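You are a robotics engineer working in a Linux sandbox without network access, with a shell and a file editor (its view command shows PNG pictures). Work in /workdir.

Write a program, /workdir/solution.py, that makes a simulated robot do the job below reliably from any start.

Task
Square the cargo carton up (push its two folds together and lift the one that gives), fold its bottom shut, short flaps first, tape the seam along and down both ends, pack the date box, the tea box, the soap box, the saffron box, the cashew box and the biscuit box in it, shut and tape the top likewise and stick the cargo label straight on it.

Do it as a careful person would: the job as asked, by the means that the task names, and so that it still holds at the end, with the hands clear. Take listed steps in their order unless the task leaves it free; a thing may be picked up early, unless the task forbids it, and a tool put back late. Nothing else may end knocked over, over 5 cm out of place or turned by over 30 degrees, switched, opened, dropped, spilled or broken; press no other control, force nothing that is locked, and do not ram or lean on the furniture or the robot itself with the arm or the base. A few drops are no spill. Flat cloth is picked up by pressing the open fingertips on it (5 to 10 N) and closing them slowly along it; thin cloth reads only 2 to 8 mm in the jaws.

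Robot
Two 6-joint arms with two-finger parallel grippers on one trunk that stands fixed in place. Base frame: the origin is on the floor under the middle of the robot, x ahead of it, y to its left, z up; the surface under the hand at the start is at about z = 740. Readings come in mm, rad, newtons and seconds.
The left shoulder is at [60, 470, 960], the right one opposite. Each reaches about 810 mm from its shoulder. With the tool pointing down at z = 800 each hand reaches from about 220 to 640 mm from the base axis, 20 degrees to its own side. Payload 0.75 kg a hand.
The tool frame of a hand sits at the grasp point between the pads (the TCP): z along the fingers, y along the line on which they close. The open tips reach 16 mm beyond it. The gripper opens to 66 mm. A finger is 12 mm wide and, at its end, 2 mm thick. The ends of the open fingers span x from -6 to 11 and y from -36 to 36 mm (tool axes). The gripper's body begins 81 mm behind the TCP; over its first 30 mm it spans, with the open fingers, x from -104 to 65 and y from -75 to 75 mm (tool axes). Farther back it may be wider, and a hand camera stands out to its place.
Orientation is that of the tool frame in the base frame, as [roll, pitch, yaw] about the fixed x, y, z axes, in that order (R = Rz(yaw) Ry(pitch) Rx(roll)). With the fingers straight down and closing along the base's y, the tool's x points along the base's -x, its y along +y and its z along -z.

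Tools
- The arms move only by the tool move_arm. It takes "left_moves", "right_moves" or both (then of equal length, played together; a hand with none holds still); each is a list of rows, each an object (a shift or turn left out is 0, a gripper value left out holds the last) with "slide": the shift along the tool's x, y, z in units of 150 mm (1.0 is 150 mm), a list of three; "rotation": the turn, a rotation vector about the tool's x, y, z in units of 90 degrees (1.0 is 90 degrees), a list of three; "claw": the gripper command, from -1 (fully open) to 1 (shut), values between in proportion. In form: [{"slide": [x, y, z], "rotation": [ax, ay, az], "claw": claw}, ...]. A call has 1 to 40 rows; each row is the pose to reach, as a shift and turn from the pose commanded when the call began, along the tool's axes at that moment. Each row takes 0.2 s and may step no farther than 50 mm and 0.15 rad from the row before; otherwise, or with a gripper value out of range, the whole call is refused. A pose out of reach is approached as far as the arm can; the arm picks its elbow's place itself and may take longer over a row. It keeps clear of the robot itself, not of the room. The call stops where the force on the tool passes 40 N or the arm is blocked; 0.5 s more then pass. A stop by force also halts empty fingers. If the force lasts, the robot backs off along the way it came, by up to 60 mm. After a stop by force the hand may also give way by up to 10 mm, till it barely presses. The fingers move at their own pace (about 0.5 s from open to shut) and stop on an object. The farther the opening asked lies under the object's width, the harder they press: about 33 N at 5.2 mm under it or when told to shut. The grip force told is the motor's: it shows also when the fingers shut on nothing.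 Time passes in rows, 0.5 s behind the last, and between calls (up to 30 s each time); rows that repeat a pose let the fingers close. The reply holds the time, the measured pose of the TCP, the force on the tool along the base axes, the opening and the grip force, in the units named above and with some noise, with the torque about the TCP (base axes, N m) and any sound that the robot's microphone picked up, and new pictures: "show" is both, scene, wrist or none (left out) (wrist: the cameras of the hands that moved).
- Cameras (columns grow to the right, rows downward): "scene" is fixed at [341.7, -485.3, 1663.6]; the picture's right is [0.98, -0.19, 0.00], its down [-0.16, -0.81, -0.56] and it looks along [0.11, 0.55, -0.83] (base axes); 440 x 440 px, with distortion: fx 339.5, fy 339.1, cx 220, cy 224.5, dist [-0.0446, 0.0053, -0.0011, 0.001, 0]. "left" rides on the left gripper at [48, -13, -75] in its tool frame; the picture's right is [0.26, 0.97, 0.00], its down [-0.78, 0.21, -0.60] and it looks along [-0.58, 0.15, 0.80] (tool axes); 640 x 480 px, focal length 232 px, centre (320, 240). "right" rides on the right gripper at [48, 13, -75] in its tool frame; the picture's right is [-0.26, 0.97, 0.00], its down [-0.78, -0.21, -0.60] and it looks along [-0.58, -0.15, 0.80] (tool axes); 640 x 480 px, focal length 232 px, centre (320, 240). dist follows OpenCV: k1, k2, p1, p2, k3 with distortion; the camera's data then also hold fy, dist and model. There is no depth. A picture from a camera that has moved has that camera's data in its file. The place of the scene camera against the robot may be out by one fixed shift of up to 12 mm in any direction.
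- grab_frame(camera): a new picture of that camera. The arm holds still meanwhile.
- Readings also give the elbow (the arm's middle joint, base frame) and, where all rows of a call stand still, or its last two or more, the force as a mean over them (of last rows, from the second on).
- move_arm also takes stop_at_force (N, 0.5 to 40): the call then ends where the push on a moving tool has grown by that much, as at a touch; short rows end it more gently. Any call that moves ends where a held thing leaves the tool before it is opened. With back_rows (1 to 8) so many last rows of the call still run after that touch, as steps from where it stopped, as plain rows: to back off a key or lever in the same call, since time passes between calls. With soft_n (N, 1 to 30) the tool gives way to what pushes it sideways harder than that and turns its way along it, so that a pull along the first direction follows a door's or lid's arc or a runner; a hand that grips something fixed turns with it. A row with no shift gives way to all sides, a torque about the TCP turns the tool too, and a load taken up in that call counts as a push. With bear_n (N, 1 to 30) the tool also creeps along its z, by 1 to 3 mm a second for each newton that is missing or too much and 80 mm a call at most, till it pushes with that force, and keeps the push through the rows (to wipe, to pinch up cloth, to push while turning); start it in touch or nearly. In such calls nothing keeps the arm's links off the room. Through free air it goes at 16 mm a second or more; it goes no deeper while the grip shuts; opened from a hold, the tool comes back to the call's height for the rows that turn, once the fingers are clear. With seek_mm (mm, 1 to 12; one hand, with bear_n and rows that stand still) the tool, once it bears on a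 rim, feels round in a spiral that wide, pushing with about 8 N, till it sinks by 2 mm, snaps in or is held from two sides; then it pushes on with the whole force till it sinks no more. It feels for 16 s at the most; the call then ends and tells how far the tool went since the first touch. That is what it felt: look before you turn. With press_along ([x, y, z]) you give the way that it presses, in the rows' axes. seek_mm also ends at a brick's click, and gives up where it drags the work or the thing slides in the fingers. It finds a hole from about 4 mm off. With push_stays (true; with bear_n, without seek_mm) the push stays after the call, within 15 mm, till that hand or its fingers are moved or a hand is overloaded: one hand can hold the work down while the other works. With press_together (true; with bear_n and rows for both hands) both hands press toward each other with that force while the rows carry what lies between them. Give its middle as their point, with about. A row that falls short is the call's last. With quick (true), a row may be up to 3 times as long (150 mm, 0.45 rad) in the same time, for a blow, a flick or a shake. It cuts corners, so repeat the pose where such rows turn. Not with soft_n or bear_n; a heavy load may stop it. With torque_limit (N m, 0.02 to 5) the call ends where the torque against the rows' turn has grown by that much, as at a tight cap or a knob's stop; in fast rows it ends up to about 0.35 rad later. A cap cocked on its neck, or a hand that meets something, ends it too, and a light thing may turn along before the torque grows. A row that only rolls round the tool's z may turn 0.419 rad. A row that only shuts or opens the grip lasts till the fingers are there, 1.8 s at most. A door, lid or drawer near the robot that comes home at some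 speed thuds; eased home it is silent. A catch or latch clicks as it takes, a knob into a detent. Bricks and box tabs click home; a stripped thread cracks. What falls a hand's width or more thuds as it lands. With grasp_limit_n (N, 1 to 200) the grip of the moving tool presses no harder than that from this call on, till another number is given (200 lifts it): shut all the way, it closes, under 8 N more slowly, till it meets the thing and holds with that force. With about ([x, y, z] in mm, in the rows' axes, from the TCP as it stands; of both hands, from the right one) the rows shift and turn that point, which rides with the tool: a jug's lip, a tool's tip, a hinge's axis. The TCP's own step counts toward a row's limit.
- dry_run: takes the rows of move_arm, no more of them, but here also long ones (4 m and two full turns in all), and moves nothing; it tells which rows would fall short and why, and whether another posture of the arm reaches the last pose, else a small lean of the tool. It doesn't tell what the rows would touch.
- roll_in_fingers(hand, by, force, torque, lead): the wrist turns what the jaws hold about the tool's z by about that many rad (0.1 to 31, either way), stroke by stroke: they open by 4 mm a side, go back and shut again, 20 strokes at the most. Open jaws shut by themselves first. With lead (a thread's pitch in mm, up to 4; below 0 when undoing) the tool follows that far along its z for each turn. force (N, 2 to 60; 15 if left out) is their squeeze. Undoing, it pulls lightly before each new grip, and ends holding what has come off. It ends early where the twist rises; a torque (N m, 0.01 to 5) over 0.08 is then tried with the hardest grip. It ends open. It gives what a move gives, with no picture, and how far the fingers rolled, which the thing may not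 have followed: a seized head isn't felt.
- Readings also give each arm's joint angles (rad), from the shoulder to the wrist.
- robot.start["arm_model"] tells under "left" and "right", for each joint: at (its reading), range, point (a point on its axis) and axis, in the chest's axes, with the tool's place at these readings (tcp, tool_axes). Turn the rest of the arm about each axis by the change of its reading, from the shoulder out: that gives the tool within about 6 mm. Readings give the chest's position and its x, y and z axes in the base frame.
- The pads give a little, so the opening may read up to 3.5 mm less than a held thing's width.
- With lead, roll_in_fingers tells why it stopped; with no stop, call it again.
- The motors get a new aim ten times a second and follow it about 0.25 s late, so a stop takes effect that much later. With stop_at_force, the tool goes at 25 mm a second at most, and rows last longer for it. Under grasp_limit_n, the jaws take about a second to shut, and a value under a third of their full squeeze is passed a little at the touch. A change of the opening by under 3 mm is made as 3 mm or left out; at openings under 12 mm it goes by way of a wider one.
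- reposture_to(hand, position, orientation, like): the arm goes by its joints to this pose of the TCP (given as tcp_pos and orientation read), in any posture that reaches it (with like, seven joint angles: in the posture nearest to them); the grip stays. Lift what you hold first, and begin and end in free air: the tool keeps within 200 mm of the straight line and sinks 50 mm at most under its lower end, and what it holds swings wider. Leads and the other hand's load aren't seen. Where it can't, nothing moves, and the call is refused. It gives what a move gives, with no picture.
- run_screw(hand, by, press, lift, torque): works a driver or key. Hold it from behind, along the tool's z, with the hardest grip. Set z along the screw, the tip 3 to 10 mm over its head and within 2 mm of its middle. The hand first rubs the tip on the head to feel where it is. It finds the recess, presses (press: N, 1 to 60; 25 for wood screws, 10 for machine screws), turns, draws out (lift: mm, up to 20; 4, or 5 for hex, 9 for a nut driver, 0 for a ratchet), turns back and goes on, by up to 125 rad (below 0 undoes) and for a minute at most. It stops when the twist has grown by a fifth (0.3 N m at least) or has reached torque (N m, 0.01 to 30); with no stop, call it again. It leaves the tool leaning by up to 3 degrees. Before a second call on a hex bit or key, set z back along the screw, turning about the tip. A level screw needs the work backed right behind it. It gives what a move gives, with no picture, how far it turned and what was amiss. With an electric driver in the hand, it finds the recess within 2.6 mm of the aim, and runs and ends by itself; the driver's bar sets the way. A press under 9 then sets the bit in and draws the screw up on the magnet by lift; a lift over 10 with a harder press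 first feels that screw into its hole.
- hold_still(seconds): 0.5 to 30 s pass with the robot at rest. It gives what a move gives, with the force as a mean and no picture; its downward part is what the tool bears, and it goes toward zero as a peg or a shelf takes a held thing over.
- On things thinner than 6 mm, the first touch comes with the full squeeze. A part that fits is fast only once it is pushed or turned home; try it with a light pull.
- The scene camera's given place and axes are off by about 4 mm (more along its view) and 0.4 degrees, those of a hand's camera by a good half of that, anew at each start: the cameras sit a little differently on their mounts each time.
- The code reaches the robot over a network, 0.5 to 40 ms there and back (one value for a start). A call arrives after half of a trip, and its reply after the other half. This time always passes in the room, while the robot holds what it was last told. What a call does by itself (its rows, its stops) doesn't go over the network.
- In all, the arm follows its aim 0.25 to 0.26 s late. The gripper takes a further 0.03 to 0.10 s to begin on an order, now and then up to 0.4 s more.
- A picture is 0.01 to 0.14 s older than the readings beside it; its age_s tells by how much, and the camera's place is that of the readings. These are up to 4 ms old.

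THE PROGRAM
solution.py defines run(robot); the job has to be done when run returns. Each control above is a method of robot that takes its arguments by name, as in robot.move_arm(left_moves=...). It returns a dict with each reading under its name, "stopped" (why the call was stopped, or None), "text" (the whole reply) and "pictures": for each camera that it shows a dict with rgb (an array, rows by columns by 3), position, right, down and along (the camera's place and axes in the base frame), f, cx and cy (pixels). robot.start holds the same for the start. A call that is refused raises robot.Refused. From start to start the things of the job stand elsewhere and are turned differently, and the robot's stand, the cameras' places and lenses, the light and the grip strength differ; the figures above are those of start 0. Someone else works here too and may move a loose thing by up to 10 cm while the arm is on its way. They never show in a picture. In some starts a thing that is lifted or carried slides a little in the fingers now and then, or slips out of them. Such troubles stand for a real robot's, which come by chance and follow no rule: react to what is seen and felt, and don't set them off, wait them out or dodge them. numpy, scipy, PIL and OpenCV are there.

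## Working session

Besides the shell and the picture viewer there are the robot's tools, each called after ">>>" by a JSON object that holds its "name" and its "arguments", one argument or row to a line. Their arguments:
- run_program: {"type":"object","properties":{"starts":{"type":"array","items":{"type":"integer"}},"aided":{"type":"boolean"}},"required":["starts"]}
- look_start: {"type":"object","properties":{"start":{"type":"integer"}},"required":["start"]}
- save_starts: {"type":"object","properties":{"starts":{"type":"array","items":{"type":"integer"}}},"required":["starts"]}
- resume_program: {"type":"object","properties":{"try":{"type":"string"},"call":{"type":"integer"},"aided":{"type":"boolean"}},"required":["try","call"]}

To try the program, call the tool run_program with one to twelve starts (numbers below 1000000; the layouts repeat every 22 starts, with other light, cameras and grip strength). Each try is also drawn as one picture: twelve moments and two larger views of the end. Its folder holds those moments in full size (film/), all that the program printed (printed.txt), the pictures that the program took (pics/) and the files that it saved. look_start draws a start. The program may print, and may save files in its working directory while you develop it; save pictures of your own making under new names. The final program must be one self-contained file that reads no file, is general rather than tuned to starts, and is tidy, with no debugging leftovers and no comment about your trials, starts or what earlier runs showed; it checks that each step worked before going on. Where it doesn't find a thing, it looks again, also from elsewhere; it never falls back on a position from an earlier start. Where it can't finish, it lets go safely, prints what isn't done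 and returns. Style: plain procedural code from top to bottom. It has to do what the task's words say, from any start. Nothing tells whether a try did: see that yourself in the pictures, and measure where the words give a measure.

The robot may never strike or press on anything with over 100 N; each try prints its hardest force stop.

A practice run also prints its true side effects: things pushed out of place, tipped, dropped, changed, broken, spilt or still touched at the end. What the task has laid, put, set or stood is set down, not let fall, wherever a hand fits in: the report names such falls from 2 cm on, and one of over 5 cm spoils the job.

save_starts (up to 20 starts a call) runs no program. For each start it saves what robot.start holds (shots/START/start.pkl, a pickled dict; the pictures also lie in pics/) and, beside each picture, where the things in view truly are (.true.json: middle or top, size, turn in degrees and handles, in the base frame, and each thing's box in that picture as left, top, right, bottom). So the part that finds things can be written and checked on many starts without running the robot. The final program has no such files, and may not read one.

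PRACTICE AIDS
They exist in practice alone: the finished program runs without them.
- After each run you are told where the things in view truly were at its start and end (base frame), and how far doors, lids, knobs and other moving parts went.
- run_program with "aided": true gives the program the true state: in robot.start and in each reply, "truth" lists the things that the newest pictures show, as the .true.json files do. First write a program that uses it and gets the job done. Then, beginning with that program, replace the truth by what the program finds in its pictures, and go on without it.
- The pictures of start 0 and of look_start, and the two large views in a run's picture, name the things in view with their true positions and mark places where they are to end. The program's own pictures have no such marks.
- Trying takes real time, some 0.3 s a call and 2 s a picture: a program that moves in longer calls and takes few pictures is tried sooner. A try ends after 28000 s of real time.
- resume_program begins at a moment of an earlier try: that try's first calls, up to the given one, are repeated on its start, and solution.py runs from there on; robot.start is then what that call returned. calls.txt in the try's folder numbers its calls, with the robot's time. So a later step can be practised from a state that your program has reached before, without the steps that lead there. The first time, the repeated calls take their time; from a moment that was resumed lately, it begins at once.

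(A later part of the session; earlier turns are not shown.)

```bash
cd /workdir; cat src/p1.py src/p2.py
```

```text
"""Sets up, packs, tapes and labels the cargo carton.

Lengths are in mm, angles in degrees, forces in N, all in the base frame unless said otherwise.
A pose is (point, axes, push): where the tool is to be and the force that it is to exert there.
A block is (middle, axes, half sizes); every thing is modelled as a list of blocks.
The carton's frame has x along the seam and z towards the flaps that are being worked on.
Its sides are numbered 0 (end at +x), 1 (long, at +y), 2 (end at -x) and 3 (long, at -y).
"""
import math

import cv2
import numpy as np
from scipy.optimize import least_squares
from scipy.spatial.transform import Rotation

HANDS = ('left', 'right')
TABLE = 740.0
UP = np.array([0.0, 0.0, 1.0])
NO_PUSH = np.zeros(3)

LINK = {}      # the robot and its last reply
ARM = {}       # for each hand: what it was told, where it is meant to be, what it carries
CAL = {'left': np.zeros(12), 'right': np.zeros(12), 'scene': np.zeros(6)}  # joint and camera offsets
CAST = {'left': (0, 0), 'right': (0, 0), 'scene': (0, 0)}                  # colour cast of each camera
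ROOM = {}      # the blocks that the arms keep clear of, by name
PLACE = {}     # x, y and heading of the loose things
CARTON = {}    # middle, axes, skew and flap angles of the carton
GUN = {}       # roller and axes of the tape gun in the right tool's frame


# ---------------------------------------------------------------- geometry

def sin(angle):
    return math.sin(math.radians(angle))


def cos(angle):
    return math.cos(math.radians(angle))


def atan2(y, x):
    return math.degrees(math.atan2(y, x))


def wrap(angle, period=360):
    return (angle + period / 2) % period - period / 2


def norm(v):
    return float(np.linalg.norm(v))


def unit(v):
    return np.asarray(v, float) / norm(v)


def rx(a):
    return np.array([[1, 0, 0], [0, cos(a), -sin(a)], [0, sin(a), cos(a)]])


def ry(a):
    return np.array([[cos(a), 0, sin(a)], [0, 1, 0], [-sin(a), 0, cos(a)]])


def rz(a):
    return np.array([[cos(a), -sin(a), 0], [sin(a), cos(a), 0], [0, 0, 1]])


def turn(vector):
    return Rotation.from_rotvec(np.radians(vector)).as_matrix()


def turn_of(axes):
    return np.degrees(Rotation.from_matrix(axes).as_rotvec())


def heading(axes):
    return atan2(axes[1, 0], axes[0, 0])


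def frame(z, x):
    """Axes with this z, and with x as near to the given one as can be."""
    z = unit(z)
    x = unit(x - z * np.dot(x, z))
    return np.column_stack([x, np.cross(z, x), z])


def tilted(azimuth, tilt, roll=0.0):
    """A tool that points down and by tilt towards the azimuth."""
    return rz(azimuth) @ ry(180 - tilt) @ rz(roll)


def at(point, axes, spot=(0, 0, 0), push=NO_PUSH):
    """The pose that puts a spot of the tool on a point."""
    return np.asarray(point, float) - axes @ np.asarray(spot, float), axes, np.asarray(push, float)


def moved(pose, shift):
    return pose[0] + shift, pose[1], NO_PUSH


def between(a, b, share):
    axes = a[1] @ turn(turn_of(a[1].T @ b[1]) * share)
    return a[0] + (b[0] - a[0]) * share, axes, a[2] + (b[2] - a[2]) * share


def steps_between(a, b, step, swing):
    return max(1, math.ceil(max(norm(b[0] - a[0]) / step, norm(turn_of(a[1].T @ b[1])) / swing, norm(b[2] - a[2]) / 2)))


def block(middle, axes, half):
    return np.asarray(middle, float), axes, np.asarray(half, float)


def placed(blocks, place):
    """Blocks given round a point of the table, put at (x, y, heading)."""
    axes = rz(place[2])
    return [(axes @ c + [place[0], place[1], TABLE], axes @ R, half) for c, R, half in blocks]


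def distances(points, blocks):
    """How far each point is from the nearest block; below zero inside."""
    c, R, half = (np.array(x) for x in zip(*blocks))
    d = np.abs(np.einsum('nbi,bij->nbj', points[:, None] - c, R)) - half
    return (np.linalg.norm(np.maximum(d, 0), axis=2) + np.minimum(d.max(2), 0)).min(1)


def need(condition, trouble):
    if not condition:
        raise RuntimeError(trouble)


# ---------------------------------------------------------------- the arms' kinematics

MIRROR = {'left': -1.0, 'right': 1.0}
SHOULDER = {'left': np.array([60.0, 470, 960]), 'right': np.array([60.0, -470, 960])}
UPPER_ARM, FOREARM, HAND = np.array([59.55, 0, 300]), 300.0, 199.7
EASY_REACH = 593.0   # from shoulder to wrist
TIP = (2, 0, 16)
LIMITS = np.array([[-174, 174], [-103, 69], [12, 177], [-174, 174], [-104, 125], [-174, 174]])
JOINT_COST = np.array([1.5, 1.5, 1.2, 0.5, 0.7, 0.3])


def chain(hand, q):
    """Elbow, wrist, tool point and tool axes."""
    s = MIRROR[hand]
    elbow = SHOULDER[hand] + rz(s * q[0]) @ ry(q[1]) @ UPPER_ARM
    fore = rz(s * q[0]) @ ry(q[1] + q[2])
    wrist = elbow + fore[:, 2] * FOREARM
    axes = fore @ rz(s * q[3]) @ ry(q[4]) @ rz(s * q[5])
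    return elbow, wrist, wrist + axes[:, 2] * HAND, axes


def forward(hand, q):
    return chain(hand, q)[2:] + (NO_PUSH,)


def eased(hand, pose):
    """The pose, leaned a little about the hand's working point if the arm would have to stretch for it."""
    pivot, wrist = pose[0] + pose[1] @ ARM[hand]['pivot'], pose[0] - pose[1][:, 2] * HAND
    excess = norm(wrist - SHOULDER[hand]) - EASY_REACH
    if excess <= 0:
        return pose
    axis = np.cross(unit(wrist - SHOULDER[hand]), wrist - pivot)
    change = turn(unit(axis) * min(math.degrees(0.88 * excess / norm(axis)), 10))
    return pivot + change @ (pose[0] - pivot), change @ pose[1], pose[2]


def postures(hand, pose):
    """All joint angles that reach a pose."""
    s, upper, pose = MIRROR[hand], norm(UPPER_ARM), eased(hand, pose)
    w = pose[0] - pose[1][:, 2] * HAND - SHOULDER[hand]
    c = (w @ w - upper ** 2 - FOREARM ** 2) / (2 * upper * FOREARM)
    if abs(c) > 1:
        return []
    bend, crank = math.degrees(math.acos(c)), atan2(UPPER_ARM[0], UPPER_ARM[2])
    q0 = s * atan2(w[1], w[0])
    q1 = atan2(math.hypot(w[0], w[1]), w[2]) - atan2(FOREARM * sin(bend), upper + FOREARM * c) - crank
    q2 = bend + crank
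    M = (rz(s * q0) @ ry(q1 + q2)).T @ pose[1]
    both = [np.array([q0, q1, q2, s * atan2(f * M[1, 2], f * M[0, 2]), f * atan2(math.hypot(M[0, 2], M[1, 2]), M[2, 2]),
                      s * atan2(f * M[2, 1], -f * M[2, 0])]) for f in (1, -1)]
    return [q for q in both if np.all(q >= LIMITS[:, 0]) and np.all(q <= LIMITS[:, 1])]


def follow(hand, q, poses):
    """The joint angles along the poses, going on from q; None if the arm cannot follow."""
    run = []
    for pose in poses:
        options = [pose[3]] if len(pose) > 3 else postures(hand, pose)
        options = [o for o in options if np.abs(o - q).max() < 80]
        if not options:
            return None
        q = min(options, key=lambda o: np.abs(o - q).sum())
        run.append(q)
    return np.array(run)


def strain(run):
    """How far a run of joint angles gets into the straight wrist, the straight elbow or the joints' ends."""
    near_end = np.maximum(LIMITS[:, 0] + 10 - run, run - LIMITS[:, 1] + 10).max()
    return max(0, near_end) + max(0, 16 - np.abs(run[:, 4]).min()) + max(0, 28 - run[:, 2].min())


def best_run(hand, poses):
    """Cost and joint angles of the easiest way to follow the poses."""
    best = (np.inf, None)
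    for q in postures(hand, poses[0]):
        run = follow(hand, q, poses)
        if run is not None:
            now = ARM[hand]['q']
            cost = np.abs(q - now) @ JOINT_COST / 60 + (q[4] * now[4] < 0) + 2 * strain(run)
            best = min(best, (cost, run), key=lambda x: x[0])
    return best


def jacobian(hand, q):
    s = MIRROR[hand]
    elbow, wrist, point, axes = chain(hand, q)
    waist = rz(s * q[0])
    fore = waist @ ry(q[1] + q[2])
    ways = [s * UP, waist[:, 1], waist[:, 1], s * fore[:, 2], (fore @ rz(s * q[3]))[:, 1], s * axes[:, 2]]
    pivots = [SHOULDER[hand], SHOULDER[hand], elbow, wrist, wrist, wrist]
    return np.column_stack([np.r_[np.cross(a, point - o) / 1000, a] for a, o in zip(ways, pivots)])


def corrected(hand, q, point, axes, offsets):
    """Where something on the hand truly is, given where the motors put it and the joints' offsets."""
    read, true = forward(hand, q), forward(hand, q + offsets[:6])
    change = true[1] @ read[1].T
    return true[0] + change @ (point - read[0]), change @ axes


# ---------------------------------------------------------------- moving the soft arms

STIFFNESS = np.radians([90, 250, 220, 70, 70, 30])          # N m per degree
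SAG = np.array([0, 0.117, 0.127, 0.57, 0.32, 0.3])          # degrees per N m of the arm's own weight
RUB = np.array([0.28, 0.12, 0.13, 0.11, 0.145, 0.28])       # degrees lost to friction
RUB_LOADED = np.array([0.03, 0.062, 0.068, 0.14, 0.05, 0])  # more of that per N m


def joints(hand):
    return np.degrees(np.delete(np.array(LINK['reply'][hand + '_joint angles'], float), 2))


def read_pose(hand):
    reply = LINK['reply']
    return at(reply[hand + '_tcp_pos'], Rotation.from_euler('xyz', reply[hand + '_orientation']).as_matrix())


def pose_of(hand):
    return at(*corrected(hand, joints(hand), *read_pose(hand)[:2], CAL[hand]))


def aim_of(hand):
    return ARM[hand]['aim']


def gap_of(hand):
    return LINK['reply'][hand + '_finger_gap']


def resync(hand):
    """Take the measured pose as the commanded one, as the robot does after a stop."""
    ARM[hand].update(sent=read_pose(hand), aim=pose_of(hand), q=joints(hand) + CAL[hand][:6], asked=joints(hand),
                     way=np.zeros(6), lost=True, anchored=False)


def own_weight(hand, q, J):
    elbow, wrist, point, axes = chain(hand, q)
    torque = np.zeros(6)
    for where, mass, n in ((elbow, 0.92, 2), (wrist, 0.84, 3), (wrist + axes @ [-7, 0, 100], 0.9, 6)):
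        weight = -9.81 * mass * UP
        torque[:n] += (J.T @ np.r_[weight, np.cross((where - point) / 1000, weight)])[:n]
    return torque


def motor_pose(hand, q, pose):
    """The command that gets the tool to a pose in spite of offsets, sag, load and friction."""
    arm, J = ARM[hand], jacobian(hand, q)
    lift = arm['weight'] * UP
    effort = J.T @ np.r_[pose[2] + lift, np.cross(pose[1] @ arm['lever'] / 1000, lift)]
    weight = own_weight(hand, q, J)
    asked = q - CAL[hand][:6] + effort / STIFFNESS - SAG * weight
    arm.update(way=np.clip(arm['way'] + (asked - arm['asked']) / 0.17, -1, 1), asked=asked, q=q, aim=pose[:3])
    return forward(hand, asked + arm['way'] * (RUB + RUB_LOADED * np.abs(weight - 0.7 * effort)))


def anchor(hand):
    """After a move through free air, put the miss down to the commanded pose."""
    arm = ARM[hand]
    if arm['anchored']:
        return
    gain = 1.0 if arm['lost'] else 0.65
    read, meant = read_pose(hand), forward(hand, arm['q'] - CAL[hand][:6])
    arm.update(sent=at(arm['sent'][0] + gain * (read[0] - meant[0]), turn(gain * turn_of(read[1] @ meant[1].T)) @ arm['sent'][1]),
               asked=arm['asked'] + gain * (joints(hand) + CAL[hand][:6] - arm['q']), lost=False, anchored=True)


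def row_for(hand, pose, gap):
    point, axes = ARM[hand]['sent'][:2]
    row = {'slide': list(axes.T @ (pose[0] - point) / 150), 'rotation': list(turn_of(axes.T @ pose[1]) / 90)}
    if gap is not None:
        row['claw'] = float(np.clip(1 - gap / 33, -1, 1))
    return row


def play(paths, gaps=None, free=False, **options):
    """Send the hands along equally long lists of poses. Returns False if the robot cut the move short."""
    count = len(next(iter(paths.values())))
    gaps = {hand: gap if isinstance(gap, list) else [gap] * count for hand, gap in {**dict.fromkeys(paths), **(gaps or {})}.items()}
    runs = {hand: follow(hand, ARM[hand]['q'], path) for hand, path in paths.items()}
    need(all(run is not None for run in runs.values()), 'a pose is out of reach')
    rows, last = [], {hand: ARM[hand]['sent'] for hand in paths}
    for i in range(count):
        goal = {hand: motor_pose(hand, runs[hand][i], paths[hand][i]) for hand in paths}
        n = max(steps_between(last[hand], goal[hand], 49, 8.4) for hand in paths)
        rows += [(i, {hand: between(last[hand], goal[hand], (k + 1) / n) for hand in paths}) for k in range(n)]
        last = goal
    for first in range(0, len(rows), 40):
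        part = rows[first:first + 40]
        moves = {hand + '_moves': [row_for(hand, row[hand], gaps[hand][i]) for i, row in part] for hand in paths}
        reply = LINK['reply'] = LINK['robot'].move_arm(**moves, **options)
        for hand in paths:
            ARM[hand].update(sent=part[-1][1][hand], anchored=False)
        if reply['stopped'] or 'out of reach' in reply['text']:
            for hand in paths:
                resync(hand)
            if 'left the tool' not in (reply['stopped'] or '') or any(len(ARM[hand]['held']) for hand in paths):
                return False
            i = part[int(reply['stopped'].split('row ')[1].split()[0]) - 1][0]
            return play({hand: paths[hand][i:] for hand in paths}, {hand: gaps[hand][i:] for hand in paths}, free, **options)
    if free:
        for hand in paths:
            anchor(hand)
    return True


def glide_both(stations, gaps=None, step=12, free=False):
    """Move in straight lines; the hands pass each station, a dict of poses, together."""
    now = {hand: aim_of(hand) for hand in stations[0]}
    paths = {hand: [] for hand in now}
    for station in stations:
        n = max(steps_between(now[hand], station[hand], step, 5.7) for hand in now)
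        for hand in now:
            paths[hand] += [between(now[hand], station[hand], (k + 1) / n) for k in range(n)]
        now = station
    return play(paths, gaps, free)


def glide(hand, *poses, gap=None, step=12, free=False):
    return glide_both([{hand: pose} for pose in poses], {hand: gap}, step, free)


def grip(hand, gap, **options):
    return play({hand: [aim_of(hand)] * 4}, {hand: gap}, **options)


def wait(seconds):
    LINK['reply'] = LINK['robot'].hold_still(seconds=seconds)


def settle(*hands):
    """Trim out what is left of the miss of hands that are in free air."""
    for _ in range(2):
        off = [hand for hand in hands if norm(pose_of(hand)[0] - aim_of(hand)[0]) > 2
               or norm(turn_of(pose_of(hand)[1].T @ aim_of(hand)[1])) > 0.6]
        if not off:
            return
        for hand in off:
            anchor(hand)
        play({hand: [aim_of(hand)] for hand in off}, free=True)


def carry(hand, balls=(), weight=0.0, lever=(0, 0, 0), pivot=TIP):
    """Note what a hand holds: balls (x, y, z, radius) round it, its weight and its working point, in the tool's frame."""
    ARM[hand].update(held=np.array(balls, float).reshape(-1, 4), weight=weight, lever=np.array(lever, float), pivot=pivot)


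# ---------------------------------------------------------------- routes clear of the room

GRIPPER = [(0, y, -95, 23) for y in (-58, -29, 0, 29, 58)] + [(-68, 0, -102, 26), (-95, 0, -108, 28), (0, 0, -130, 34),
                                                              (0, 0, -165, 34), (0, 0, -200, 36)]
FINGER = [(2, 1, 11, 6), (2, 3, -4, 9), (1, 5, -22, 13), (8, 9, -44, 14), (-7, 9, -44, 14), (13, 12, -66, 16), (-13, 12, -66, 16)]
< truncated lines 385-528 >
..., offsets)
    return eye + axes @ offsets[-6:-3], axes @ turn(offsets[-3:])


def project(view, points, cam=None):
    eye, axes = cam or camera(view)
    c = (points - eye) @ axes
    depth = np.maximum(c[..., 2], 1e-3)
    x, y = c[..., 0] / depth, c[..., 1] / depth
    k1, k2, p1, p2, k3 = view['lens']
    r = np.minimum(x * x + y * y, 2.0)
    grow = 1 + r * (k1 + r * (k2 + r * k3))
    if k1:
        x, y = x * grow + 2 * p1 * x * y + p2 * (r + 2 * x * x), y * grow + p1 * (r + 2 * y * y) + 2 * p2 * x * y
    return np.where(c[..., 2:] > 15, np.stack([x, y], -1) * view['focus'] + view['centre'], -1e4)


def sample(image, pixels):
    """The image at these pixels, zero outside it."""
    flat = np.clip(pixels, -1e4, 1e4).astype(np.float32).reshape(-1, 2)
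    padded = np.vstack([flat, np.zeros((256 - len(flat) % 256, 2), np.float32)]).reshape(-1, 256, 2)
    values = cv2.remap(image.astype(np.float32, copy=False), padded[..., 0], padded[..., 1], cv2.INTER_LINEAR)
    return values.reshape((-1,) + image.shape[2:])[:len(flat)].reshape(pixels.shape[:-1] + image.shape[2:])


def blacked_out(view, shapes):
    """The view without what it shows of the shapes, each given by points on its skin."""
    keep = np.ones_like(view['light'])
    for points in shapes:
        pixels = project(view, points)
        pixels = pixels[np.abs(pixels).max(1) < 5000].astype(np.int32)
        if len(pixels):
            cv2.fillConvexPoly(keep, cv2.convexHull(pixels), 0)
    return dict(view, light=view['light'] * keep, sat=view['sat'] * keep, colours={})


def without_loads(view):
    shell = np.array([unit(np.array(way) - 1.0) for way in np.ndindex(3, 3, 3) if way != (1, 1, 1)])
    return blacked_out(view, [pose_of(hand)[0] + pose_of(hand)[1] @ ball[:3] + ball[3] * shell for hand in HANDS for ball in ARM[hand]['held']])


def look(hand, eye, target, across=(0, 0, 0)):
    """Take a picture of target from eye, or near it, aiming just past the fingers; its rows run along across."""
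    mount, past_fingers = (48, 13 * MIRROR[hand], -75), frame((-0.12, 0, 1), (1, 0, 0))
    for nearer, higher in ((0, 0), (0, 40), (50, 0), (50, 60), (110, 60), (110, 130)):
        spot = eye + nearer * unit(SHOULDER[hand] - eye) + higher * UP
        poses = [at(spot, frame(target - spot, (1, 0.01, 0)) @ rz(roll) @ past_fingers.T, mount) for roll in range(0, 360, 15)]
        options = [best_run(hand, [pose]) + (pose,) for pose in poses]
        for _, run, pose in sorted(options, key=lambda x: x[0] + 6 * norm(np.cross(x[2][1][:, 1], across))):
            if run is not None and strain(run) == 0 and room_for(hand, run[0], 66) > 22:
                travel(hand, pose, gap=None if len(ARM[hand]['held']) else 66)
                return shoot(hand)
    return []


# ---------------------------------------------------------------- fitting models to pictures

def on_blocks(blocks, marks, shift=0):
    """The points of marks: rows of block number, place in the block, way along its edge, way outwards."""
    c, R, half = (np.array(x)[marks[:, 0].astype(int)] for x in zip(*blocks))
    return c + np.einsum('nij,nj->ni', R, marks[:, 1:4] * half + shift)


def covered(blocks, eye, points, within=np.inf):
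    """Whether a block lies on the ray from eye through each point, within so many times the point's distance."""
    hit = np.zeros(len(points), bool)
    for c, R, half in blocks:
        start, way = (eye - c) @ R, (points - eye) @ R + 1e-9
        a, b = (-half - start) / way, (half - start) / way
        enter, leave = np.minimum(a, b).max(1), np.maximum(a, b).min(1)
        hit |= (enter < leave) & (enter > 0) & (enter < within)
    return hit


def outline(blocks, eye, spacing):
    """Marks on the outline of the blocks as seen from eye."""
    marks = []
    for number, (c, R, half) in enumerate(blocks):
        seen_from = (eye - c) @ R
        for k in np.flatnonzero(half >= 4):
            i, j = (k + 1) % 3, (k + 2) % 3
            for si, sj in ((1, 1), (1, -1), (-1, 1), (-1, -1)):
                if (si * seen_from[i] > half[i]) != (sj * seen_from[j] > half[j]):
                    n = max(2, int(2 * half[k] / spacing))
                    edge = np.zeros((n, 10))
                    edge[:, [0, 1 + i, 1 + j, 4 + k, 7 + i, 7 + j]] = number, si, sj, 1, si, sj
                    edge[:, 1 + k] = (2 * np.arange(n) + 1) / n - 1
                    marks.append(edge)
    marks = np.vstack(marks)
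    return marks[~covered(blocks, eye, on_blocks(blocks, marks, marks[:, 7:] * 2.5))]


def outline_pixels(view, cam, blocks, spacing):
    """The outline's marks, their pixels and the outward directions there."""
    marks = outline(blocks, cam[0], spacing)
    pixels, along, out = (project(view, on_blocks(blocks, marks, shift), cam) for shift in (0, marks[:, 4:7], marks[:, 7:]))
    normals = (along - pixels)[:, ::-1] * [1, -1]
    normals *= np.sign(((out - pixels) * normals).sum(1))[:, None] / (np.linalg.norm(normals, axis=1, keepdims=True) + 1e-9)
    return marks, pixels, normals


def find_edges(view, cam, blocks, masks, reach, spacing):
    """For each mark of the outline, the nearest change from the inside to the outside colour within reach."""
    marks, pixels, normals = outline_pixels(view, cam, blocks, spacing)
    offsets = np.arange(-reach - 5, reach + 5.1)
    inner, outer = (sample(mask, pixels[:, None] + offsets[:, None] * normals[:, None]) for mask in masks)
    n = len(offsets) - 10
    score = np.minimum(sum(inner[:, k:k + n] for k in (1, 2, 3)), sum(outer[:, k:k + n] for k in (7, 8, 9))) / 3
    best = np.argmax(score - 0.15 * np.abs(offsets[5:-5]) / reach, 1)
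    found = score[np.arange(len(best)), best] > 0.7
    marks, normals, pixels = marks[found], normals[found], (pixels + normals * offsets[5 + best][:, None])[found]
    fine = np.arange(-4.5, 4.6, 0.5)
    shades = sample(view['soft'], pixels[:, None] + fine[:, None] * normals[:, None])
    change = np.maximum(np.einsum('nkc,nc->nk', np.diff(shades, axis=1), shades[:, -3:].mean(1) - shades[:, :3].mean(1)), 0) ** 3
    return marks, normals, pixels + normals * ((change @ (fine[1:] - 0.25)) / (change.sum(1) + 1e-9))[:, None]


def fit(views, model, guess, doubt, masks, reaches, spacing=8.0, cameras=None):
    """The values near guess for which the blocks of model(values) have the outline that the views show."""
    guess, doubt = np.array(guess, float), np.array(doubt, float)
    if not views:
        return guess
    fixed = [camera(view) for view in views]
    cameras = cameras or (lambda values: fixed)
    sides = [masks(view) for view in views]
    change = np.zeros(len(guess))
    for reach in reaches:
        values = guess + change * doubt
        edges = [find_edges(view, cam, model(values), side, reach, spacing) for view, cam, side in zip(views, cameras(values), sides)]

        def misses(trial):
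            blocks = model(guess + trial * doubt)
            miss = np.concatenate([((project(view, on_blocks(blocks, marks), cam) - pixels) * normals).sum(1)
                                   for view, cam, (marks, normals, pixels) in zip(views, cameras(guess + trial * doubt), edges)])
            return np.r_[np.sign(miss) * np.sqrt(np.log1p((miss / (0.15 * reach + 0.3)) ** 2)) / 2, trial]

        change = least_squares(misses, change, max_nfev=12).x
    return guess + change * doubt


def agreement(views, blocks, masks, spacing=8.0):
    """The share of the outline that the views bear out, of all that they show of it."""
    right = wrong = 0
    for view in views:
        inside, outside = masks(view)
        marks, pixels, normals = outline_pixels(view, camera(view), blocks, spacing)
        inner, outer = pixels - 3.5 * normals, pixels + 3.5 * normals
        right += np.minimum(sample(inside, inner), sample(np.maximum(outside, 0.6 * (1 - inside)), outer)).sum()
        wrong += np.maximum(sample(outside - colour(view, 'dark'), inner), sample(inside, outer)).sum()
    return right / (right + wrong + 4)


def search(views, blocks, shade, headings, centre=(520, 0), radius=(380, 760)):
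    """The place (x, y, heading) on the table at which the blocks lie most on, and least beside, the shade."""
    extent = max(norm(c[:2]) + norm((np.abs(R) @ half)[:2]) for c, R, half in blocks)
    cell = 4.0 if extent < 120 else 7.0
    low = min(c[2] - np.abs(R[2]) @ half for c, R, half in blocks)
    high = max(c[2] + np.abs(R[2]) @ half for c, R, half in blocks)
    margin = math.ceil((extent + 20) / cell)

    def grid(middle, cells, z):
        x, y = np.meshgrid(*(m + cell * np.arange(-n, n + 1) for m, n in zip(middle, cells)), indexing='ij')
        return np.stack([x, y, np.full_like(x, z)], -1)

    heights = np.linspace(low + 1, high - 1, 1 + min(3, int((high - low) / 15)))[::-1]
    cells = [int(r / cell) + margin for r in radius]
    plans = []
    for z in heights:
        pixels = [project(view, grid(centre, cells, TABLE + z)) for view in views]
        seen = sum(sample(1 - 0.9 * colour(view, 'dark'), p) for view, p in zip(views, pixels))
        plans.append((sum(sample(shade(view), p) for view, p in zip(views, pixels)) / (seen + 0.3)).astype(np.float32))
    best = (-np.inf, None)
    for angle in headings:
        away = np.array([distances(grid((0, 0), (margin, margin), z).reshape(-1, 3) @ rz(angle), blocks) for z in heights])
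        on, beside = away < cell / 2, (away > cell) & (away < 20)
        kernels = (on / on.sum() - 0.5 * beside / beside.sum()).reshape(-1, 2 * margin + 1, 2 * margin + 1).astype(np.float32)
        score = sum(cv2.filter2D(plan, -1, kernel) for plan, kernel in zip(plans, kernels))[margin:-margin, margin:-margin]
        spot = np.unravel_index(np.argmax(score), score.shape)
        if score[spot] > best[0]:
            best = (score[spot], np.r_[centre + cell * (np.array(spot) + margin - cells), angle])
    return best[1]


# ---------------------------------------------------------------- the things

BOXES = {'date': (100, 55, 36), 'tea': (90, 52, 40), 'soap': (85, 52, 30),
         'saffron': (60, 45, 22), 'cashew': (85, 50, 38), 'biscuit': (95, 48, 35)}
LABEL_HEIGHT = 75.0
LABEL = [block((0, 0, LABEL_HEIGHT), np.eye(3), (57, 38, 0.2))]
FEEDER = [block((26, 0, 37), np.eye(3), (60, 60, 38))]
LEAFLET = [block((66, 0, 133), ry(26.5), (0.5, 210, 148))]
HUB, ROLLER = np.array([125, 26.4, 0]), np.array([230.4, -35, 0])  # from the middle of the gun's handle
HANDLE = [block((0, 0, 0), np.eye(3), (65, 9.5, 15.5))]
ROLL = [block(HUB, rz(a), (53.5, 7, 25)) for a in range(0, 180, 15)]
HUB_FACE = [block(HUB + 24 * UP, rz(a), (37.7, 5, 1)) for a in range(0, 180, 15)]
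NOSE = [block((205, -22, 0), rz(-25), (38, 16, 29))]
GUN_HEIGHT = 29.0
LYING = np.array([[0.0, 0, -1], [1, 0, 0], [0, -1, 0]])  # the carton's axes while its bottom faces the robot
FLAT_SKEW = 88.0


def side_of(skew, k):
    """Side k of the carton in its own frame: middle, outward way, half length and half height."""
    s = 1 if k < 2 else -1
    if k % 2:
        out, middle = np.array([0.0, s, 0]), s * 85 * np.array([sin(skew), cos(skew), 0])
    else:
        out, middle = s * np.array([cos(skew), -sin(skew), 0]), np.array([s * 120.0, 0, 0])
    return middle + 1.75 * out, out, (85, 120)[k % 2], (46.8, 50.8)[k % 2]


def carton_blocks(middle, axes, skew, upper=(0, 0, 0, 0), lower=(0, 0, 0, 0)):
    """Walls and flaps; a flap is at 0 degrees in line with its wall and at 90 when shut."""
    blocks = []
    for k in range(4):
        wall, out, length, height = side_of(skew, k)
        along = np.array([-out[1], out[0], 0])
        blocks.append(block(middle + axes @ wall, axes @ np.column_stack([out, along, UP]), (1.75, length, height)))
        for s, angle in ((1, upper[k]), (-1, lower[k])):
            way, face = s * cos(angle) * UP - sin(angle) * out, s * sin(angle) * UP + cos(angle) * out
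            flap = wall + s * height * UP + 43 * way + 1.75 * (face - out)
            blocks.append(block(middle + axes @ flap, axes @ np.column_stack([s * face, along, way]), (1.75, length - 2, 43)))
    return blocks


def lying(x, y, angle, skew):
    """Middle, axes and skew of the carton when it lies on the long wall whose middle is at x, y."""
    axes = rz(angle) @ LYING
    return np.array([x, y, TABLE + 1.75]) - axes @ side_of(skew, 1)[0], axes, skew


def box_blocks(size):
    return [block((0, 0, size[2] / 2), np.eye(3), np.array(size) / 2)]


def flat_blocks(skew):
    return [(c - TABLE * UP, R, half) for c, R, half in carton_blocks(*lying(0, 0, 0, skew))]


def gun_blocks(parts):
    return [(c + GUN_HEIGHT * UP, R, half) for c, R, half in parts]


def on_table(view):
    """Masks for the inside and outside of anything coloured that stands on the table."""
    return 1 - paint(view, ('table', 'dark')), colour(view, 'table')


def card_on_table(view):
    return colour(view, 'brown'), colour(view, 'table')


def card_in_room(view):
    return colour(view, 'brown'), paint(view, ('table', 'white'))


def red_on_rest(view):
    return colour(view, 'red'), 1 - colour(view, 'red')


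def white_on_rest(view):
    return colour(view, 'white'), 1 - colour(view, 'white')


def white_on_table(view):
    return colour(view, 'white'), colour(view, 'table')


def share_of(views, colours, points):
    """The share of these points that the views show in the colours, of those that no arm hides."""
    pixels = [project(view, points) for view in views]
    return (sum(sample(paint(view, colours), p).sum() for view, p in zip(views, pixels))
            / (sum(sample(1 - colour(view, 'dark'), p).sum() for view, p in zip(views, pixels)) + 0.1 * len(points)))


def points_of(blocks, heights=(-1, 0, 1), count=5):
    grid = np.array([(x, y, z) for x in np.linspace(-1, 1, count) for y in np.linspace(-1, 1, count) for z in heights])
    return np.vstack([c + (grid * half) @ R.T for c, R, half in blocks])


def find(views, blocks, colours, own, masks, headings, near=None, others=()):
    """How well the views bear a thing out, and its place: looked for at near first, then all round the other blocks."""
    def shade(view):
        return paint(view, colours) - masks(view)[1]

    best = (0.0, near)
    areas = [] if near is None else [(near[:2], (24, 24)), (near[:2], (130, 130))]
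    for area in areas + [()] if views else ():
        hidden = [] if area else [points_of([(c, R, half + 6)], (-1, 1), 3) for c, R, half in others]
        place = search([blacked_out(view, hidden) for view in views] if hidden else views, blocks, shade, headings, *area)
        place = fit(views, lambda values: placed(blocks, values), place, (10, 10, 10), masks, (10, 5, 3), 5.0)
        found = placed(blocks, place)
        score = agreement(views, found, masks, 5.0) * min(1, share_of(views, colours, points_of(found[:1], (1,), 14)) / own)
        best = max((score, place), best, key=lambda x: x[0])
        if score > 0.7:
            break
    return best
```

```bash
cd /workdir; sed -n 378,472p src/p1.py; sed -n 1,60p src/p2.py
```

```text
# ---------------------------------------------------------------- routes clear of the room

GRIPPER = [(0, y, -95, 23) for y in (-58, -29, 0, 29, 58)] + [(-68, 0, -102, 26), (-95, 0, -108, 28), (0, 0, -130, 34),
                                                              (0, 0, -165, 34), (0, 0, -200, 36)]
FINGER = [(2, 1, 11, 6), (2, 3, -4, 9), (1, 5, -22, 13), (8, 9, -44, 14), (-7, 9, -44, 14), (13, 12, -66, 16), (-13, 12, -66, 16)]
BEAM = [block((-15, 0, 808), np.eye(3), (200, 700, 25))] + [block(SHOULDER[hand] - 70 * UP, np.eye(3), (60, 60, 70)) for hand in HANDS]


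def balls_of(hand, q, gap):
    """Middles and radii of balls that cover the forearm, the hand and what it holds."""
    elbow, wrist, point, axes = chain(hand, q)
    fingers = [(x, s * (gap / 2 + y), z, r) for s in (-1, 1) for x, y, z, r in FINGER]
    tool = np.vstack([GRIPPER, (52, 13 * MIRROR[hand], -84, 21), fingers, ARM[hand]['held']])
    forearm = elbow + np.outer(np.linspace(0, 0.88, 8), wrist - elbow)
    return np.vstack([point + tool[:, :3] @ axes.T, forearm]), np.r_[tool[:, 3], np.full(8, 38.0)]


def room_for(hand, q, gap, without=()):
    """The least distance from the arm to the room, its own stand and (unless left out) the other arm."""
    middles, radii = balls_of(hand, q, gap)
    blocks = BEAM + [b for name, thing in ROOM.items() if name not in without for b in thing]
    least = (distances(middles, blocks) - radii).min()
    other = HANDS[hand == 'left']
    if other not in without:
        others, sizes = balls_of(other, ARM[other]['q'], gap_of(other))
        least = min(least, (np.linalg.norm(middles[:, None] - others, axis=2) - radii[:, None] - sizes).min() - 10)
    return least


def joint_line(hand, q0, q1):
    """Poses along a straight line in the joints; the wrist is turned before or after it passes straight."""
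    stops = [q0, q1]
    b0, b1 = q0[4] - CAL[hand][4], q1[4] - CAL[hand][4]
    if b0 * b1 < 0:
        a, b = (q0 + (q1 - q0) * np.clip((b0 - np.sign(b0) * e) / (b0 - b1), 0, 1) for e in (10, -10))
        before, after = max(abs(b0) - 10, 1e-6), max(abs(b1) - 10, 1e-6)
        a[[3, 5]] = b[[3, 5]] = (q0 + (q1 - q0) * before / (before + after))[[3, 5]]
        straight, e = (a + b) / 2, np.sign(b0) * 3.5 * np.eye(6)[4]
        straight[4] = CAL[hand][4]
        stops = [q0, a, straight + e, straight - e, b, q1]
    path = []
    for a, b in zip(stops, stops[1:]):
        poses = [forward(hand, q) for q in np.linspace(a, b, 7)]
        length = max(max(norm(v[0] - u[0]) / 32, norm(turn_of(u[1].T @ v[1])) / 6.3) for u, v in zip(poses, poses[1:]))
        n = max(1, math.ceil(max(6 * length, np.abs(b - a).max() / 11)))
        path += [forward(hand, q) + (q,) for q in np.linspace(a, b, n + 1)[1:]]
    return path


def route(hand, goal, gap):
    """A short path to the joint angles that keeps 30 mm from everything, or as much as its ends allow."""
    start, dice = ARM[hand]['q'], np.random.default_rng(0)
    ends = [(q, room_for(hand, q, gap) - 3) for q in (start, goal)]
    best = (np.inf, None, 0)
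    for attempt in range(400):
        spread = min(0.15 + attempt / 150, 1.0)
        shares = ((0.5,), (0.15, 0.85), (0.1,), (0.9,))[attempt % 4] if attempt else ()
        vias = [start + (goal - start) * f + spread * dice.normal([0, -23, 0, 0, 0, 0], [23, 17, 23, 34, 29, 29]) for f in shares]
        if vias and strain(np.array(vias)) > 0:
            continue
        stops = [start] + vias + [goal]
        path = [pose for a, b in zip(stops, stops[1:]) for pose in joint_line(hand, a, b)]
        short = 0
        for pose in path:
            wanted = min([30] + [room + 0.9 * np.abs(pose[3] - q) @ JOINT_COST for q, room in ends])
            short = max(short, wanted - room_for(hand, pose[3], gap))
            if 10 * short + len(path) >= best[0]:
                break
        else:
            best = (10 * short + len(path), path, short)
        if best[2] == 0 and (attempt == 0 or attempt > 30):
            break
    need(best[2] < 28, 'the %s arm has no free way' % hand)
    return best[1]


def travel(hand, *poses, gap=None):
    """Go through free air to the first pose, in a posture from which the others can be followed."""
    run = best_run(hand, poses)[1]
    need(run is not None, 'a pose is out of the %s arm\'s reach' % hand)
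    for _ in range(3):
        if play({hand: route(hand, run[0], max(gap or 0, gap_of(hand)))}, {hand: gap}, free=True):
            return True
        if 'left the tool' in (LINK['reply']['stopped'] or ''):
            return False
    need(norm(pose_of(hand)[0] - poses[0][0]) < 25, 'the %s arm is held up' % hand)
    return True


def park(hand):
    travel(hand, at((300, -430 * MIRROR[hand], 1030), tilted(0, 0)))


# ---------------------------------------------------------------- pictures

# hue, its tolerance, least and most saturation, from the logarithms of red / green and green / blue
COLOURS = {'table': (147, 28, 0.1, 0.4), 'card': (61, 19, 0.19, 0.64), 'tape': (61, 13, 0.54, 1.4), 'brown': (58, 20, 0.19, 1.4),
           'red': (8, 14, 0.5, 9), 'date': (42, 12, 0.33, 1.1), 'tea': (140, 18, 0.45, 9), 'soap': (-17, 15, 0.2, 0.7),
           'saffron': (8, 14, 0.5, 9), 'cashew': (82, 10, 0.6, 9), 'biscuit': (-132, 20, 0.38, 9)}


def ramp(x, zero, one):
    return np.clip((x - zero) / (one - zero), 0, 1)


def view_of(name, picture):
    """A picture with its camera's data and its hue and saturation, freed of the cast that the table shows."""
    soft = cv2.GaussianBlur(picture['rgb'].astype(np.float32), (0, 0), 0.7) + 6
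    rg, gb, light = np.log(soft[..., 0] / soft[..., 1]), np.log(soft[..., 1] / soft[..., 2]), soft.max(2) - 6
    table = (rg < -0.08) & (rg > -0.4) & (gb > -0.05) & (gb < 0.3) & (light > 60)
    if table.sum() > 6000:
        CAST[name] = (np.median(rg[table]) + 0.2, np.median(gb[table]) - 0.13)
        light = light * 130 / np.clip(np.percentile(light[table], 75), 90, 190)
    rg, gb = rg - CAST[name][0], gb - CAST[name][1]
    return {'name': name, 'soft': soft, 'light': light, 'hue': np.degrees(np.arctan2(gb, rg)), 'sat': np.hypot(rg, gb), 'colours': {},
            'eye': np.array(picture['position'], float), 'axes': np.column_stack([picture['right'], picture['down'], picture['along']]),
            'focus': np.array([picture['f'], picture.get('fy', picture['f'])]), 'centre': np.array([picture['cx'], picture['cy']]) - 0.5,
            'lens': np.array(picture.get('dist', np.zeros(5)), float), 'q': joints(name) if name in HANDS else None}


def shoot(*names):
    return [view_of(name, LINK['robot'].grab_frame(camera=name)['pictures'][name]) for name in names]


def colour(view, name):
    """How much each pixel is of a colour, from 0 to 1."""
    known, sat, light = view['colours'], view['sat'], view['light']
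    if name not in known:
        if name == 'white':
            known[name] = ramp(sat, 0.15, 0.09) * ramp(light, 95, 135)
        elif name == 'dark':
            known[name] = ramp(sat, 0.2, 0.13) * ramp(light, 105, 85)
        else:
            hue, tolerance, least, most = COLOURS[name]
            known[name] = (ramp(np.abs(wrap(view['hue'] - hue)), tolerance + 4, tolerance - 4) * ramp(light, 15, 30)
                           * ramp(sat, 0.85 * least, 1.15 * least) * ramp(sat, 1.1 * most, 0.9 * most))
    return known[name]


def paint(view, names):
    return np.minimum(sum(colour(view, name) for name in names), 1).astype(np.float32)


def camera(view, cal=None):
    """The true place and axes of a view's camera."""
    offsets = (cal or CAL)[view['name']]
    eye, axes = view['eye'], view['axes']
    if view['name'] in HANDS:
        eye, axes = corrected(view['name'], view['q'], eye, axes, offsets)
    return eye + axes @ offsets[-6:-3], axes @ turn(offsets[-3:])


def project(view, points, cam=None):
```

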